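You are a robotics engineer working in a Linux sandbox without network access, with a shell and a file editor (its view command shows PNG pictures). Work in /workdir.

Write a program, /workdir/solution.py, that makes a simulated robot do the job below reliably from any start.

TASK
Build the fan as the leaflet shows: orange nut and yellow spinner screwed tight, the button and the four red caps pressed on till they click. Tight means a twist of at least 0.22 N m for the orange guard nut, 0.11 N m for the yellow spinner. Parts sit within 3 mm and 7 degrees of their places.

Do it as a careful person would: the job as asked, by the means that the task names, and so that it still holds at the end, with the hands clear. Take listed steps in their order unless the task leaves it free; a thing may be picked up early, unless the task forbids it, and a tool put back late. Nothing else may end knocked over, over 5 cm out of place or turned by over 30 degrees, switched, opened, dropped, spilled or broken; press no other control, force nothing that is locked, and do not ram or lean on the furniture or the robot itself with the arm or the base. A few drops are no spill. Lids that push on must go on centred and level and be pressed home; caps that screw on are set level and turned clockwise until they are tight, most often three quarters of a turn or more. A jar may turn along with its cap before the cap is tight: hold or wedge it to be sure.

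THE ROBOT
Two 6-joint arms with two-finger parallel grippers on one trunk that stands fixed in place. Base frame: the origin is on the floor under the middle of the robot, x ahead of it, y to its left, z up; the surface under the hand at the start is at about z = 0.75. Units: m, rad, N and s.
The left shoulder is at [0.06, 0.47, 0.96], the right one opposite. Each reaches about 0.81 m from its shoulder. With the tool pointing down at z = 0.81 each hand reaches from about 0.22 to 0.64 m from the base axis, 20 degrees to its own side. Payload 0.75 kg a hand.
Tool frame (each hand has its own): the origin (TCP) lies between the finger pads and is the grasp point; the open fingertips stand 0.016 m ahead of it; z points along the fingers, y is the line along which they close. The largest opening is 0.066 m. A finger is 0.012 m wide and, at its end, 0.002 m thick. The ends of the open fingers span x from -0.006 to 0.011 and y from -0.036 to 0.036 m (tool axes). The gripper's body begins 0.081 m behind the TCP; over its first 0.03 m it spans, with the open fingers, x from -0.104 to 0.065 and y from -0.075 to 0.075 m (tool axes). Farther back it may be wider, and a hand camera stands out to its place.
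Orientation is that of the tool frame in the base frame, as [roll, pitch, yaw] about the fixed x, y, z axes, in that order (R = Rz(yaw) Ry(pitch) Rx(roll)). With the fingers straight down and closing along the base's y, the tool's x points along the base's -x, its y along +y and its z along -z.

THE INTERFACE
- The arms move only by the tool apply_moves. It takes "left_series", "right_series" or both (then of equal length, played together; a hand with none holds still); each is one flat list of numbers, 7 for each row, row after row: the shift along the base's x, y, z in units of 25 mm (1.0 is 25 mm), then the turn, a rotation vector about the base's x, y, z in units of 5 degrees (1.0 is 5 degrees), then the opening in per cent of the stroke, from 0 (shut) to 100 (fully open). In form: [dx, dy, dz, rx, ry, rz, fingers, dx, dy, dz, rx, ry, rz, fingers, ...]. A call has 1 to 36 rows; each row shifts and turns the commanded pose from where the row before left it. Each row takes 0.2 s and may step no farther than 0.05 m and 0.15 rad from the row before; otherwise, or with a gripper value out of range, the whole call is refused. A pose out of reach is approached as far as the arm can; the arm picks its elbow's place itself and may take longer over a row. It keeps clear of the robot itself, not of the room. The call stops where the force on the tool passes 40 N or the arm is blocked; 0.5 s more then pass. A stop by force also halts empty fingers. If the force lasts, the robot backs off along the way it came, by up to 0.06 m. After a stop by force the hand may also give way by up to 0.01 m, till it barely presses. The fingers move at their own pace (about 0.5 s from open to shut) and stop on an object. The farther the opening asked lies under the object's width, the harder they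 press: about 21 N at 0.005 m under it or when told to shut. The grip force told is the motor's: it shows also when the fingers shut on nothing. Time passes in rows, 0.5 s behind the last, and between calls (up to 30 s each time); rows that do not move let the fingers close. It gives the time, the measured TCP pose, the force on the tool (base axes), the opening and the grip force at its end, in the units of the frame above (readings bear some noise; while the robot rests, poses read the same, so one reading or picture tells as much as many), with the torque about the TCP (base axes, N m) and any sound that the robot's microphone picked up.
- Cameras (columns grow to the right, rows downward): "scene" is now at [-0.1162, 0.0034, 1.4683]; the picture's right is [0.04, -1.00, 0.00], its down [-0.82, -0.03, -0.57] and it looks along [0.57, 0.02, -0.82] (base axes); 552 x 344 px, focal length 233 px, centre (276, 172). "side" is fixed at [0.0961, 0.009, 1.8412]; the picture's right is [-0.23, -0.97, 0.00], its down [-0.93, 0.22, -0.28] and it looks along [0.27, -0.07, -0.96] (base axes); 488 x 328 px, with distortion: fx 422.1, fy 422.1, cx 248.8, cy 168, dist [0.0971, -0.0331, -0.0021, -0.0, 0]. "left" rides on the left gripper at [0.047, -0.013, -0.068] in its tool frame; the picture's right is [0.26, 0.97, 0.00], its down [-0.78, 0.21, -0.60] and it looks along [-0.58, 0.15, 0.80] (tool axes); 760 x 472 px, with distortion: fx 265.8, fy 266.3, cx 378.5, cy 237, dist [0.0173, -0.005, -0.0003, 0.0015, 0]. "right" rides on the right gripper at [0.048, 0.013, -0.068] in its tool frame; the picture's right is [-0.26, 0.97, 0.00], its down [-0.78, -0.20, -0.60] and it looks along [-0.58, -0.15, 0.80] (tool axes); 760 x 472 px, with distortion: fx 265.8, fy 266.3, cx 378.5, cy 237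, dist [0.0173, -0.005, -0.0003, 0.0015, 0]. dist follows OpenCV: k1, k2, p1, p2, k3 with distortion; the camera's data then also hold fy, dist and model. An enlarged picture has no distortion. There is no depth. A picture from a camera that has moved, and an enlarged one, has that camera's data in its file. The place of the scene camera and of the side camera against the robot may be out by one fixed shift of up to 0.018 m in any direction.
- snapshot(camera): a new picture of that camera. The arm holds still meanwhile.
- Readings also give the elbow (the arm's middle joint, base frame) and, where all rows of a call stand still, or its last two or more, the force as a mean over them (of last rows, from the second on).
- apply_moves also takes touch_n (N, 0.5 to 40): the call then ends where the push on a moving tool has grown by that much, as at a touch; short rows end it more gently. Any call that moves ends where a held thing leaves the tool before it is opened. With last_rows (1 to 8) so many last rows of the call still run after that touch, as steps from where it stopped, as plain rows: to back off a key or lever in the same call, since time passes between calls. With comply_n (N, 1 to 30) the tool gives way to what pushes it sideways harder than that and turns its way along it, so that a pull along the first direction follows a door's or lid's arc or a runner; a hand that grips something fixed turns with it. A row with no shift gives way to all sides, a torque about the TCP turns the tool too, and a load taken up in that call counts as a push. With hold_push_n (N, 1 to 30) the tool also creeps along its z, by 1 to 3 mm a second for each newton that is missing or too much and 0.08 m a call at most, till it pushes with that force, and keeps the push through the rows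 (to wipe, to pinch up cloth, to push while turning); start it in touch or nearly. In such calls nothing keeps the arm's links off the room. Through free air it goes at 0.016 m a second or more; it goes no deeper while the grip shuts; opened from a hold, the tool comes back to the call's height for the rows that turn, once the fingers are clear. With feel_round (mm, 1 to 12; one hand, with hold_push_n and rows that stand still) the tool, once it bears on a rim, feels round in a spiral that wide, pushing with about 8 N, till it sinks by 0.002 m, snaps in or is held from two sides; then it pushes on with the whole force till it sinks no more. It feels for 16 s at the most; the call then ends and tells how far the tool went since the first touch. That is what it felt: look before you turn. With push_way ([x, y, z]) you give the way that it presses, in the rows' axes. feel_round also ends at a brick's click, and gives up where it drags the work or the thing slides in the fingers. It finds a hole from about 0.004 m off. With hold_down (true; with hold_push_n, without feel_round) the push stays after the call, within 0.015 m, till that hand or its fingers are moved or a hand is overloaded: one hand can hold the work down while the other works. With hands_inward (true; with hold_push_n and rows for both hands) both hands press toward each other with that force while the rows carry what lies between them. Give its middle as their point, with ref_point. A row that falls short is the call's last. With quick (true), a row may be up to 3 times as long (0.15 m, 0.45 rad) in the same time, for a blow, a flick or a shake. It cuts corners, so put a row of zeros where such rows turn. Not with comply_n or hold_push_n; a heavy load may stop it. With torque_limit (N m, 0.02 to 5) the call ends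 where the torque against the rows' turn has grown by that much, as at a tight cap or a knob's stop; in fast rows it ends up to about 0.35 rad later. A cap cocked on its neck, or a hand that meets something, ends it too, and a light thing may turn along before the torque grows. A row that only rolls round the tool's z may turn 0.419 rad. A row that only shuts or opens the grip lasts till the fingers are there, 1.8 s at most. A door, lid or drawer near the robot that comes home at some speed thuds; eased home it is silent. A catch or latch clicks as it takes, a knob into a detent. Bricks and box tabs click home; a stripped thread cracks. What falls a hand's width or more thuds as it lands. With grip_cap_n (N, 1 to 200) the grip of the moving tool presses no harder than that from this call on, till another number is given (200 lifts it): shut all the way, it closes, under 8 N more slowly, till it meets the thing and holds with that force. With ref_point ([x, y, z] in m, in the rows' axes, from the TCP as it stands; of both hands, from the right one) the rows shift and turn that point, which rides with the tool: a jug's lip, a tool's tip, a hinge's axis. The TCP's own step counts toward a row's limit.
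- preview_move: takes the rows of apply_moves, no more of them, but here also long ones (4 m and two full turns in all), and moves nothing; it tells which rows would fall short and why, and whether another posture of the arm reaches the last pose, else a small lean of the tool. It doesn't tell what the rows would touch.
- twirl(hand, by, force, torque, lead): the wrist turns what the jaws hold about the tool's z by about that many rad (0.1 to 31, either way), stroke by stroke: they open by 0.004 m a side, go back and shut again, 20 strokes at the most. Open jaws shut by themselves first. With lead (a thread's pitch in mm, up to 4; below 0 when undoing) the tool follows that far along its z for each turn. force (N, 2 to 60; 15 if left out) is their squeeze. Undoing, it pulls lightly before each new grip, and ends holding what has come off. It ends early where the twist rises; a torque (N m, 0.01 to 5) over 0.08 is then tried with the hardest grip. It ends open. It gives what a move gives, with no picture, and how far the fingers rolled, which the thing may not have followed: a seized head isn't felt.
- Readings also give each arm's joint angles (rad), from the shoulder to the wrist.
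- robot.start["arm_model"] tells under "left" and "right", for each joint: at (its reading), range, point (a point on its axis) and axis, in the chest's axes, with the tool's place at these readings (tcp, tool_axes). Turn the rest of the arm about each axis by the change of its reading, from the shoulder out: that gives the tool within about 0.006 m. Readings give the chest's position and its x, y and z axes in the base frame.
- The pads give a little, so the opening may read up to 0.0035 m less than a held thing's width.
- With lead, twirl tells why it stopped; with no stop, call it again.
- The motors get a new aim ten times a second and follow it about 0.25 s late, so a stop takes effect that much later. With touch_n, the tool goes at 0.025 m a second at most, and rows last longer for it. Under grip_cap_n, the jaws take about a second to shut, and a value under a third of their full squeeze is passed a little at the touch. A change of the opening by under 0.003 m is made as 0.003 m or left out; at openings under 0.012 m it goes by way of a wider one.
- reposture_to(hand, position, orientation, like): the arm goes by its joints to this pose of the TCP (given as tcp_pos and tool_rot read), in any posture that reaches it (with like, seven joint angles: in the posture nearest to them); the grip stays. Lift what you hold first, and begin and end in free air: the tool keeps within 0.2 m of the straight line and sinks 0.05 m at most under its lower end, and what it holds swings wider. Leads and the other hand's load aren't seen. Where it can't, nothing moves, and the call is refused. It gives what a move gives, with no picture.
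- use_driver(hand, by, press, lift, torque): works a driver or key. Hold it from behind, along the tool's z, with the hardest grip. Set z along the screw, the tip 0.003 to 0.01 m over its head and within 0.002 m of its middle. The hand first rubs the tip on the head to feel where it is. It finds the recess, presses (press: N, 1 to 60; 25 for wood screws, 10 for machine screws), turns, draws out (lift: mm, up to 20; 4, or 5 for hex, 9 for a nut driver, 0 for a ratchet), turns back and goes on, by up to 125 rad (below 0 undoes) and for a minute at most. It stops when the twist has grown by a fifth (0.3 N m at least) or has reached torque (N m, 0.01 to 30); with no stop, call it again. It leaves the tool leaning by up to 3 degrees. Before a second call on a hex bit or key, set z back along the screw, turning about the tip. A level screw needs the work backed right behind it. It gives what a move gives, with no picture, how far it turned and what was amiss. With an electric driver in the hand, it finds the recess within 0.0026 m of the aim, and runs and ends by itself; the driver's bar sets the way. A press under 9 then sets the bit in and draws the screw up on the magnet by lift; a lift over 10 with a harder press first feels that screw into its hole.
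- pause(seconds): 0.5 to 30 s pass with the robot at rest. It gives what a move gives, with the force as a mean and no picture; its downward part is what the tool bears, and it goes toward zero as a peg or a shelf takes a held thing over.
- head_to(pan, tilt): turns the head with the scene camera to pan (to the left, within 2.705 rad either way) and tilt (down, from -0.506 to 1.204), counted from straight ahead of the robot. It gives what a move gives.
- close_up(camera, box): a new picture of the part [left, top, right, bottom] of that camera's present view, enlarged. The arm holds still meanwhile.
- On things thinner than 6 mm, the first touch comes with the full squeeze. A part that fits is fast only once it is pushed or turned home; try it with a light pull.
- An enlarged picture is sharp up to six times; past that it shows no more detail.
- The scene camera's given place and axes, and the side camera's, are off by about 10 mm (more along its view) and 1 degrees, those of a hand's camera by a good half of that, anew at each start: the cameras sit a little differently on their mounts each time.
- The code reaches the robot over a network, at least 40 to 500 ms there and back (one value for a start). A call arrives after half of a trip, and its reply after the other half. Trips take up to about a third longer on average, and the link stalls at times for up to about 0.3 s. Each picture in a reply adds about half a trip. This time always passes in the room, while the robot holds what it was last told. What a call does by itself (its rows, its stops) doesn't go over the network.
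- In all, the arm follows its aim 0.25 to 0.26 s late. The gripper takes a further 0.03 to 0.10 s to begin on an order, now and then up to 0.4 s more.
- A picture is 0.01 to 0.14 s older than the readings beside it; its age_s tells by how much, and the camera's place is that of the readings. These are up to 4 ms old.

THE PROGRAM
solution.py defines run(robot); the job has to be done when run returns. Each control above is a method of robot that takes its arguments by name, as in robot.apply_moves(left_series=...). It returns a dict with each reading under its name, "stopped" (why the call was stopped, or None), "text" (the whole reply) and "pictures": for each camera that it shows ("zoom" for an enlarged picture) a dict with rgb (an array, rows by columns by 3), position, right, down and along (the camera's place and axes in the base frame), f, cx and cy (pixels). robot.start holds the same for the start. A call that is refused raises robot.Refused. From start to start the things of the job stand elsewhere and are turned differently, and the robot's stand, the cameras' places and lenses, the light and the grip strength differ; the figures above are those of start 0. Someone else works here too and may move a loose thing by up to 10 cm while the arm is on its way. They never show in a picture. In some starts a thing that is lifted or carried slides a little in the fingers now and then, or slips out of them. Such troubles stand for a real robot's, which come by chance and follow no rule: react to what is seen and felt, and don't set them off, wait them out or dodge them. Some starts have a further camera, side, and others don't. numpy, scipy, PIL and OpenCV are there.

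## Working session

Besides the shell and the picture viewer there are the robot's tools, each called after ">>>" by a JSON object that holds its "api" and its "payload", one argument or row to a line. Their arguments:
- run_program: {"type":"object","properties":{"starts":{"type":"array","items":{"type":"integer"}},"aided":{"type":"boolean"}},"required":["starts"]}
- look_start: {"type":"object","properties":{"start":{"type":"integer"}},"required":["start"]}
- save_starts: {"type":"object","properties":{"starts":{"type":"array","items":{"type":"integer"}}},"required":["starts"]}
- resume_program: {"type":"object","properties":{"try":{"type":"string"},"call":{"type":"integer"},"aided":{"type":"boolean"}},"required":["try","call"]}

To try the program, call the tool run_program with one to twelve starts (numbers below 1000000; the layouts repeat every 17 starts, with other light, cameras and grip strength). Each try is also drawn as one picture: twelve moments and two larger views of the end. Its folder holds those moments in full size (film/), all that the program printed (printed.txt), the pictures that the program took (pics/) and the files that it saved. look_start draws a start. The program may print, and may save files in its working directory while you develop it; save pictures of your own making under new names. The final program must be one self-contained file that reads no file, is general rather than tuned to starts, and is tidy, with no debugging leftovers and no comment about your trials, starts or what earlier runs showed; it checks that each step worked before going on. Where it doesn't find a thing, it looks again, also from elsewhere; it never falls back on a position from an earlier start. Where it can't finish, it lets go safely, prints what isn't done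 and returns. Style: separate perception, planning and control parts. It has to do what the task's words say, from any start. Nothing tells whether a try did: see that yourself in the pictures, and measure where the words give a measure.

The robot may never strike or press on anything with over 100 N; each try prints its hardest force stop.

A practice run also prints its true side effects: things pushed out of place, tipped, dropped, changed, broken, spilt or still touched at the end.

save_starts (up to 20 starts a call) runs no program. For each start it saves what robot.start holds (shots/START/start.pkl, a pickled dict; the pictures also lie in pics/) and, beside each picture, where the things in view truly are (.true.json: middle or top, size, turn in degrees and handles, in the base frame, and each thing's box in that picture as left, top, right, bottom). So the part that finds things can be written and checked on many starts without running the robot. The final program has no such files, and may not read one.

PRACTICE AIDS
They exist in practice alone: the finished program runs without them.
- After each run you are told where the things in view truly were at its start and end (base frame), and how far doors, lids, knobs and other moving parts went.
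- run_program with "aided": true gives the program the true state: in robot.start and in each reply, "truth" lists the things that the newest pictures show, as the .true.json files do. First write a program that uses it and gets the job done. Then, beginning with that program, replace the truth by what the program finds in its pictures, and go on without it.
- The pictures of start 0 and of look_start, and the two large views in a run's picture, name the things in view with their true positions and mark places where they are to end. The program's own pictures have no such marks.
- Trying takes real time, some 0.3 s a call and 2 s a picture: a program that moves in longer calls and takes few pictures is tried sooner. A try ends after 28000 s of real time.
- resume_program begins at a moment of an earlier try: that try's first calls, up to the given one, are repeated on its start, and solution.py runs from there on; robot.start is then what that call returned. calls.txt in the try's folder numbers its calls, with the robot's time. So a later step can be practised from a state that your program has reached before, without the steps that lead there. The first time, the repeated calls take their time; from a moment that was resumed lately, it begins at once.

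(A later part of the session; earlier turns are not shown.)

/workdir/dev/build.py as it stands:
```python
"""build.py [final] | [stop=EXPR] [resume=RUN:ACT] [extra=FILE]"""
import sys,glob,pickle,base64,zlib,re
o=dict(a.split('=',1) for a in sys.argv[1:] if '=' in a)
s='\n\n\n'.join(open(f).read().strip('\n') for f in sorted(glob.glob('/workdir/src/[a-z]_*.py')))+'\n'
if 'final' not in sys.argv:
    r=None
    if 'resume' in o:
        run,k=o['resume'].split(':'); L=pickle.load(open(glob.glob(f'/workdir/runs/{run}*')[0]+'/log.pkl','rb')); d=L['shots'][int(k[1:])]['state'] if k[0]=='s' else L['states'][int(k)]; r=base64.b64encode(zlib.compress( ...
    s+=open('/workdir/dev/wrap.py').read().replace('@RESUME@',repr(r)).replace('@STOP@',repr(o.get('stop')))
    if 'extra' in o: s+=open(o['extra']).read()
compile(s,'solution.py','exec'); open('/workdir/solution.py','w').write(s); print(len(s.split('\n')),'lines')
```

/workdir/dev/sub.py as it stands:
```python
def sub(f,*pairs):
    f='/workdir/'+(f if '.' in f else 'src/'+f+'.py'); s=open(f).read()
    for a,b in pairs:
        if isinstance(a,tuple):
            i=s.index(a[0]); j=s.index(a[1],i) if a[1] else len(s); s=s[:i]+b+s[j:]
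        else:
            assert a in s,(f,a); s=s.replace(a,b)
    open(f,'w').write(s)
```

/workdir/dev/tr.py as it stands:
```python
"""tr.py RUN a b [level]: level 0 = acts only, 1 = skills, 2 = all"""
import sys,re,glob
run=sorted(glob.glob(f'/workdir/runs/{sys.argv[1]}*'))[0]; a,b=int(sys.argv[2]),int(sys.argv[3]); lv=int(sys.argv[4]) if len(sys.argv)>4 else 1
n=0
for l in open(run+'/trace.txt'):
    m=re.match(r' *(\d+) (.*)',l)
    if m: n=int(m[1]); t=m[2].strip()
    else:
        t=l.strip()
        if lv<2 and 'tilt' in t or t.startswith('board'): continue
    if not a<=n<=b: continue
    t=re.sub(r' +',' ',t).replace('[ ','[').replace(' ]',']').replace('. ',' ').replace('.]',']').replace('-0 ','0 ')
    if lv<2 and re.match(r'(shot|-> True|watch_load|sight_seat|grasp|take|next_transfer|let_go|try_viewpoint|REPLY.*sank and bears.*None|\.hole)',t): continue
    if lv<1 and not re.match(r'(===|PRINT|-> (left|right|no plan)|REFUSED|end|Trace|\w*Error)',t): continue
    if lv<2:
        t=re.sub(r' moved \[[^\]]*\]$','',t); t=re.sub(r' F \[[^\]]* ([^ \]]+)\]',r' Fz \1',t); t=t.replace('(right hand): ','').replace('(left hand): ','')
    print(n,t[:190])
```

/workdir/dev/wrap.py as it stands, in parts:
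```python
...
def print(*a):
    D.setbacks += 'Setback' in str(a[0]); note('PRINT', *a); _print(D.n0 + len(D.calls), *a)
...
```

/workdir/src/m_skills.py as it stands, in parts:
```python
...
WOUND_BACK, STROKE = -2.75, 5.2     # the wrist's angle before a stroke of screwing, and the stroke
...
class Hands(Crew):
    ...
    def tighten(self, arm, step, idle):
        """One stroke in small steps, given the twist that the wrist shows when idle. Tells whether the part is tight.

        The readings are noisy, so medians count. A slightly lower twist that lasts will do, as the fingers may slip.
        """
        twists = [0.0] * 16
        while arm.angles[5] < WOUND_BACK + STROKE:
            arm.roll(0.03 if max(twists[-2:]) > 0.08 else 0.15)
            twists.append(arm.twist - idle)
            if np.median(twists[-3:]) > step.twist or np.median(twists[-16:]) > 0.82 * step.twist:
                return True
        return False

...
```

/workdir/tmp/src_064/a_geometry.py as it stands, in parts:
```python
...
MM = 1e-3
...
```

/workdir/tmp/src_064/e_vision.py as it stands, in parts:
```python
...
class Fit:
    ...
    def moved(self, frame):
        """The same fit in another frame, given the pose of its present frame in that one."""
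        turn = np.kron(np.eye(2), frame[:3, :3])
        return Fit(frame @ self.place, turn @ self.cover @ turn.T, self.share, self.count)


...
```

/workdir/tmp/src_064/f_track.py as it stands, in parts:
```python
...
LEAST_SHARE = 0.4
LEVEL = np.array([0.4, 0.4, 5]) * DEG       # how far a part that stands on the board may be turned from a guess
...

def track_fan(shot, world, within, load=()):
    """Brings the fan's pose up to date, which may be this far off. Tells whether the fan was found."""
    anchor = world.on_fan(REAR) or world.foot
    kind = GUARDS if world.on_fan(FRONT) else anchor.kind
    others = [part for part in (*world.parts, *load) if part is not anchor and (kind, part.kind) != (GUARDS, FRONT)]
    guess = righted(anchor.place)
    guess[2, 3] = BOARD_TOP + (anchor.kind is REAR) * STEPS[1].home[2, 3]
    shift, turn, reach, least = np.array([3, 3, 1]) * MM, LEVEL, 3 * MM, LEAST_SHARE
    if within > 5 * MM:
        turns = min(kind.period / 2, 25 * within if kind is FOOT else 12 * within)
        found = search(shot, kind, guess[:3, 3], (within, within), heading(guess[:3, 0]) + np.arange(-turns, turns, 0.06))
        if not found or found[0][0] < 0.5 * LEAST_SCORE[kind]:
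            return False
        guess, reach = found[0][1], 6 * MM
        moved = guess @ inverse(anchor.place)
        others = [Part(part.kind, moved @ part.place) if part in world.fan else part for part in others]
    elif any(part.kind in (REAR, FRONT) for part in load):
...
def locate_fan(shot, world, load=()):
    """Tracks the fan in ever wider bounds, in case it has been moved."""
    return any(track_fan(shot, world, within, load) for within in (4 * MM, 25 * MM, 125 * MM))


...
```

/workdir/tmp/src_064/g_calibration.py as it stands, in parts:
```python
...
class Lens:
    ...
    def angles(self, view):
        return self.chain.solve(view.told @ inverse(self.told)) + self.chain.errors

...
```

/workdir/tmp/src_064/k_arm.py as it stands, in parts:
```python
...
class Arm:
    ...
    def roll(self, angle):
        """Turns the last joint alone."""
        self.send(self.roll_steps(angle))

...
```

```bash
cd /workdir && cat runs/06[035]_*/trace.txt runs/059_*/trace.txt | grep " group " | awk '{split($3,a,"/"); print a[1], a[2]}' | python -c "
import sys,numpy as np
x=np.array([[float(v) for v in l.split()] for l in sys.stdin]); print(len(x)); print(np.histogram(x[:,0],np.arange(0,1.01,.05))[0]); print(x[x[:,0]<.46].tolist())"; grep -h PRINT runs/06[035]_*/trace.txt runs/059_*/trace.txt | sed 's/.*PRINT//; s/[0-9]\+/N/g' | sort | uniq -c | sort -rn | cut -c1-150
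```

```text
714
[  3   1   2   0   3   2   4  19  31  44  64  85  58 141 103  96  46  11
   1   0]
[[0.44, 122.0], [0.45, 128.0], [0.37, 87.0], [0.38, 86.0], [0.22, 44.0], [0.24, 49.0], [0.38, 87.0], [0.39, 83.0], [0.42, 87.0], [0.4, 96.0], [0.42, 113.0], [0.37, 100.0], [0.45, 143.0], [0.39, 111.0], [0.4, 113.0], [0.4, 110.0], [0.42, 112.0], [0.38, 87.0], [0.35, 85.0], [0.39, 97.0], [0.34, 84.0], [0.04, 11.0], [0.04, 10.0], [0.36, 123.0], [0.32, 73.0], [0.29, 66.0], [0.36, 86.0], [0.08, 17.0], [0.11, 22.0], [0.44, 188.0], [0.45, 119.0], [0.43, 145.0], [0.4, 156.0], [0.37, 130.0], [0.41, 147.0], [0.44, 110.0], [0.4, 105.0], [0.39, 103.0], [0.38, 95.0], [0.41, 109.0], [0.42, 79.0], [0.37, 175.0], [0.43, 199.0], [0.43, 212.0], [0.44, 218.0], [0.39, 192.0], [0.38, 184.0], [0.39, 192.0], [0.33, 23.0], [0.45, 176.0], [0.43, 46.0], [0.27, 23.0], [0.12, 8.0], [0.43, 178.0], [0.45, 152.0], [0.43, 150.0], [0.4, 102.0], [0.39, 98.0], [0.04, 10.0], [0.41, 312.0], [0.42, 100.0], [0.42, 118.0], [0.45, 95.0], [0.41, 104.0], [0.39, 98.0], [0.4, 31.0], [0.45, 37.0], [0.4, 34.0], [0.45, 392.0], [0.42, 39.0], [0.2, 18.0], [0.43, 38.0], [0.43, 41.0]]
     43  The fan is built.
     15  Setback: the right arm stopped: out of reach.
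     15  Setback: the left arm stopped: out of reach.
      7  Setback: no way is found to fit the nut.
      6  Setback: the cap is not where it was.
      3  Setback: the nut cannot be brought to its seat as it lies in the hand.
      3  Setback: no way is found to fit the cap.
      2  Setback: the right arm stopped: stopped in row N (right hand): the force on the tool passed its limit at N N (the readings are from after the
      2  Setback: the nut is not where it was.
      2  Setback: the left arm stopped: stopped in row N (left hand): the held thing left the tool; the commanded pose is now the measured one.
      2  Setback: the left arm stopped: stopped in row N (left hand): the force on the tool passed its limit at N N (the readings are from after the s
      2  Setback: the left arm stopped: stopped in row N (left hand): the arm was blocked (hand on something outside); the commanded pose is now the m
      2  Setback: the fan is not where it was.
      2  Setback: the button is not where it was.
      1  Stopped: the right arm stopped: out of reach.
      1  Stopped: the board or the fan's foot is nowhere to be seen.
      1  Setback: the spinner is not where it was.
      1  Setback: the right hand finds no free way.
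      1  Setback: the right arm stopped: stopped in row N (right hand): the held thing left the tool; the commanded pose is now the measured one.
      1  Setback: the rear guard is not on its seat.
      1  Setback: the rear guard does not show in the hand.
      1  Setback: the propeller is not where it was.
      1  Setback: the propeller is not on its seat.
      1  Setback: the nut does not show in the hand.
      1  Setback: the front guard is not on its seat.
      1  Setback: the fingers shut to N mm on the spinner.
      1  Setback: the fingers shut to N mm on the propeller.
      1  Setback: the fingers shut to N mm on the foot.
      1  Setback: the fingers shut to N mm on the cap.
      1  Setback: the fingers did not get round the nut.
      1  Not done: cap, cap, cap, cap.
      1  Not done: button, rear guard, nut, propeller, spinner, front guard, cap, cap, cap, cap.
```

```bash
cd /workdir && cat > tmp/ed.py <<'E'
exec(open('/workdir/dev/sub.py').read())
sub('f_track',
('def track_fan(shot, world, within, load=()):','def track_fan(shot, world, within, load=(), least=LEAST_SHARE):'),
('''    shift, turn, reach, least = np.array([3, 3, 1]) * MM, LEVEL, 3 * MM, LEAST_SHARE
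''','''    shift, turn, reach = np.array([3, 3, 1]) * MM, LEVEL, 3 * MM
'''),
('''    """Tracks the fan in ever wider bounds, in case it has been moved."""
    return any(track_fan(shot, world, within, load) for within in (4 * MM, 25 * MM, 125 * MM))
''','''    """Tracks the fan in ever wider bounds, in case it has been moved. Failing that, a poorer match in place will do."""
    return (any(track_fan(shot, world, within, load) for within in (4 * MM, 25 * MM, 125 * MM))
            or track_fan(shot, world, 4 * MM, load, 0.8 * LEAST_SHARE))
'''))
sub('m_skills',
('''        twists = [0.0] * 16
        while arm.angles[5] < WOUND_BACK + STROKE:
            arm.roll(0.03 if max(twists[-2:]) > 0.08 else 0.15)
            twists.append(arm.twist - idle)
''','''        twists, free = [0.0] * 16, False
        while arm.angles[5] < WOUND_BACK + STROKE:
            arm.roll(0.15 if free else 0.03)
            twists.append(arm.twist - idle)
            free = max(twists[-2:]) < 0.08
'''))
E
python tmp/ed.py; python dev/tr.py 065_start30 715 800 1 | cut -c1-170 | grep -v "^.... *[01]\.[0-9][0-9]/.* cap " | awk '!s[substr($0,1,14)]++' | head -70
```

```text
723  0.93/259 rear guard [360.4 -26.5 851.1] tilt 0.9 yaw 160.4 err [-1 0.6 -0.5] tilt 1 yaw 160.0
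723 === act 18 cpu 130 wall 1312
723 -> right front guard [521 -144.8 756.6] tilt 0.1 yaw 11.0 err [0.1 2.1 -0.4] tilt 0 yaw 100.0 tilt 8 cost 0.9 step 5
725  0.59/225 front guard [520.9 -145 756.3] tilt 0.1 yaw 8.8 err [0 2 -0.7] tilt 0 yaw 100.0
725  0.57/222 front guard [520.9 -145 756.3] tilt 0.1 yaw 10.9 err [0 1.9 -0.7] tilt 0 yaw 100.0
731 creep left -0.2 miss [0.4 0.3 0.2] turn [0 -0.5 0.1] Fz 1.3
732 shut 38.4
735  0.70/235 front guard [520.5 -147 801.3] tilt 0.6 yaw 8.3 err [0.6 2.3 -0.7] tilt 1 yaw 101.0
735  0.71/234 front guard [520.5 -146.9 801.3] tilt 0.7 yaw 6.8 err [0.6 2.4 -0.7] tilt 1 yaw 101.0
735  0.70/236 front guard [520.5 -147 801.3] tilt 0.6 yaw 6.7 err [0.6 2.3 -0.7] tilt 1 yaw 101.0
735  0.25/79 front guard [520.9 -149.5 796.1] tilt 5.9 yaw 7.8 err [0.5 2.4 -6.1] tilt 1 yaw 101.0
735 -> held [10.5 -0.3 60.5] [-8.1 0.4 -56.7] o 38.4
735 bring_home front guard
737  0.69/230 front guard [358.4 -26.5 957.3] tilt 1.0 yaw -19.4 err [-0.1 0.4 -0.7] tilt 1 yaw 73.0
737  0.72/234 front guard [358.4 -26.5 957.3] tilt 1.0 yaw -21.0 err [-0.1 0.4 -0.7] tilt 1 yaw 73.0
737  0.23/74 front guard [357.8 -28.7 952.1] tilt 4.9 yaw -20.2 err [0 0.6 -6] tilt 1 yaw 73.0
737 -> held [10.5 -0.3 60.5] [-8.2 0.4 -56.7] o 38.4
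737 ->
737  0.60/156 rear guard [360.6 -26.7 851.1] tilt 0.8 yaw 160.7 err [-0.7 0.4 -0.5] tilt 1 yaw 160.0
737  0.59/153 rear guard [360.6 -26.7 851.1] tilt 0.8 yaw 160.8 err [-0.8 0.4 -0.5] tilt 1 yaw 160.0
738 insert front guard [0 0 0]
744 creep left -1.3 miss [0.5 0.8 1.3] turn [-0.6 0.1 -0] Fz 1.1
745  0.71/232 front guard [359.3 -27.6 916.7] tilt 0.9 yaw -19.4 err [-0.1 0.2 -0.3] tilt 1 yaw 73.0
745  0.69/228 front guard [359.3 -27.6 916.7] tilt 0.9 yaw -18.3 err [-0.1 0.2 -0.3] tilt 1 yaw 73.0
745  0.68/225 front guard [359.3 -27.6 916.7] tilt 0.9 yaw -21.0 err [-0.1 0.2 -0.3] tilt 1 yaw 73.0
745  0.21/63 front guard [358.2 -28.6 910] tilt 4.5 yaw -19.9 err [-0.2 1.5 -7.1] tilt 1 yaw 73.0
745 -> held [10.5 -0.3 60.5] [-8.1 0.4 -56.7] o 38.4
745 ->
752 creep left -0.1 miss [-0.1 0.7 0.1] turn [-0.8 0.2 -0.1] Fz 3.2
753 push 4.0 0.4 {'feel_round': 4.0} moved [0.5 2.9 -8.6 1.6 -2.5 1.1] Fz 8.1 ['[0.0008, 0.0028, -0.0072]']
758 === act 19 cpu 132 wall 1364
758 height_on_seat front guard
759  0.53/124 rear guard [359.5 -23.9 851.3] tilt 0.5 yaw 160.5 err [-0.7 0.1 -0.3] tilt 1 yaw 157.0
759  0.56/138 rear guard [359.5 -23.8 851.3] tilt 0.7 yaw 157.6 err [-0.8 0.3 -0.3] tilt 1 yaw 157.0
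759  0.39/136 front guard [362.3 -27 900.1] tilt 4.0 yaw 160.4 err [-1.5 0.8 0] tilt 6 yaw 75.0
759  0.41/134 front guard [363.8 -23.9 899.5] tilt 5.3 yaw 156.7 err [-0.7 2.4 -0.6] tilt 6 yaw 75.0
759  0.62/200 front guard [364.3 -26.6 900] tilt 6.0 yaw 155.2 err [-0.5 1 -0.1] tilt 6 yaw 75.0
761  0.60/133 rear guard [360.3 -23.8 851.3] tilt 0.5 yaw 157.6 err [0 0.3 -0.3] tilt 1 yaw 157.0
761  0.52/115 rear guard [360.3 -23.7 851.4] tilt 0.5 yaw 163.4 err [0 0.2 -0.2] tilt 1 yaw 157.0
761  0.47/114 front guard [358.2 -23.6 896.7] tilt 2.6 yaw 156.9 err [-3.7 2.1 -3.3] tilt 6 yaw 75.0
761  0.67/181 front guard [365.1 -26.9 899.9] tilt 6.0 yaw 158.0 err [0.2 0.7 -0.2] tilt 6 yaw 75.0
761  0.69/184 front guard [365.1 -26.9 899.8] tilt 6.1 yaw 158.1 err [0.2 0.7 -0.4] tilt 6 yaw 75.0
761 PRINT Setback: the front guard is not on its seat.
761 recover
761 === act 20 cpu 133 wall 1368
761 survey
766  0.55/413 front guard [363.9 -26.4 900.5] tilt 6.0 yaw 158.3 err [-1 1.2 0.4] tilt 6 yaw 75.0
766  0.51/329 rear guard [358.3 -23.4 852] tilt 0.7 yaw 157.8 err [-2 0.7 0.4] tilt 1 yaw 157.0
766 ->
766 -> right front guard [365.1 -26.9 899.9] tilt 6.0 yaw 158.0 err [0.2 0.7 -0.2] tilt 6 yaw 75.0 tilt 0 cost 1.1 to [545 -215 757]
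768  0.67/203 front guard [364.5 -26.3 899.9] tilt 5.9 yaw 159.4 err [-0.3 1.4 -0.3] tilt 6 yaw 75.0
775 creep left -0.8 miss [0 1.1 0.8] turn [-0.2 0.3 0.1] Fz 2.3
776 shut 38.9
779  0.64/205 front guard [365 -27.2 943.8] tilt 6.0 yaw 158.2 err [0.1 1.5 -0.3] tilt 6 yaw 75.0
779  0.61/195 front guard [365 -27.2 943.9] tilt 6.0 yaw 158.1 err [0.1 1.5 -0.3] tilt 6 yaw 75.0
779  0.62/188 front guard [365 -27.2 943.8] tilt 6.0 yaw 160.2 err [0.1 1.5 -0.3] tilt 6 yaw 75.0
779 -> held [3.7 0 60.6] [-0.1 0 -57.3] o 38.9
779 set_down [545 -215 757] [-3.1 -1.8 62]
781  0.61/205 front guard [546 -213.8 795.5] tilt 0.6 yaw 179.0 err [0.7 3 -0.5] tilt 1 yaw 96.0
781  0.61/206 front guard [546 -213.8 795.5] tilt 0.6 yaw 179.0 err [0.7 3 -0.5] tilt 1 yaw 96.0
781  0.62/207 front guard [546 -213.8 795.5] tilt 0.6 yaw 179.0 err [0.7 3 -0.5] tilt 1 yaw 96.0
781  0.63/206 front guard [546 -213.8 795.5] tilt 0.6 yaw 179.5 err [0.8 3 -0.5] tilt 1 yaw 96.0
781 -> held [3.8 0 60.6] [-0.1 0 -57.3] o 38.9
788 creep left -1.7 miss [-0.7 0 1.7] turn [0.7 -0.5 0] Fz -0.4
789 push 2 {} moved [1.8 1.5 -2.1 0.3 -0.5 0.3] Fz 5 []
794  0.61/238 front guard [549.4 -212.7 754.9] tilt 3.5 yaw -173.8 err [1.5 2.9 -1.1] tilt 3 yaw 96.0
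794  0.49/198 front guard [549.4 -212.7 754.8] tilt 3.5 yaw 178.8 err [1.5 2.9 -1.2] tilt 3 yaw 96.0
794 === act 21 cpu 137 wall 1404
794 -> right front guard [549.4 -212.7 754.9] tilt 3.5 yaw -173.8 err [1.5 2.9 -1.1] tilt 3 yaw 96.0 tilt 8 cost 0.9 step 5
796  0.63/246 front guard [550.1 -213.2 755.1] tilt 3.5 yaw -173.7 err [2.2 2.5 -1] tilt 3 yaw 96.0
```

```bash
cd /workdir && python dev/build.py 'stop=D.setbacks>=8 or len(D.states)>60' && wc -l src/*.py solution.py && ls runs | tail -20
```

```text
3099 lines
   142 src/a_geometry.py
    73 src/b_mesh.py
   128 src/c_shapes.py
   115 src/d_kin.py
   124 src/d_world.py
   236 src/e_vision.py
   123 src/f_search.py
   260 src/f_track.py
    64 src/f_unseated.py
   131 src/g_calibration.py
   134 src/h_room.py
   300 src/i_holds.py
   188 src/j_station.py
   226 src/k_arm.py
   191 src/l_crew.py
   354 src/m_skills.py
   144 src/n_job.py
  3098 solution.py
  6031 total
063_start31
063_start32
063_start33
063_start34
063_start35
064_start2
065_start30
065_start36
065_start37
065_start38
065_start39
065_start40
065_start41
065_start42
065_start43
065_start44
065_start45
065_start46
066_start44
067_start42
```

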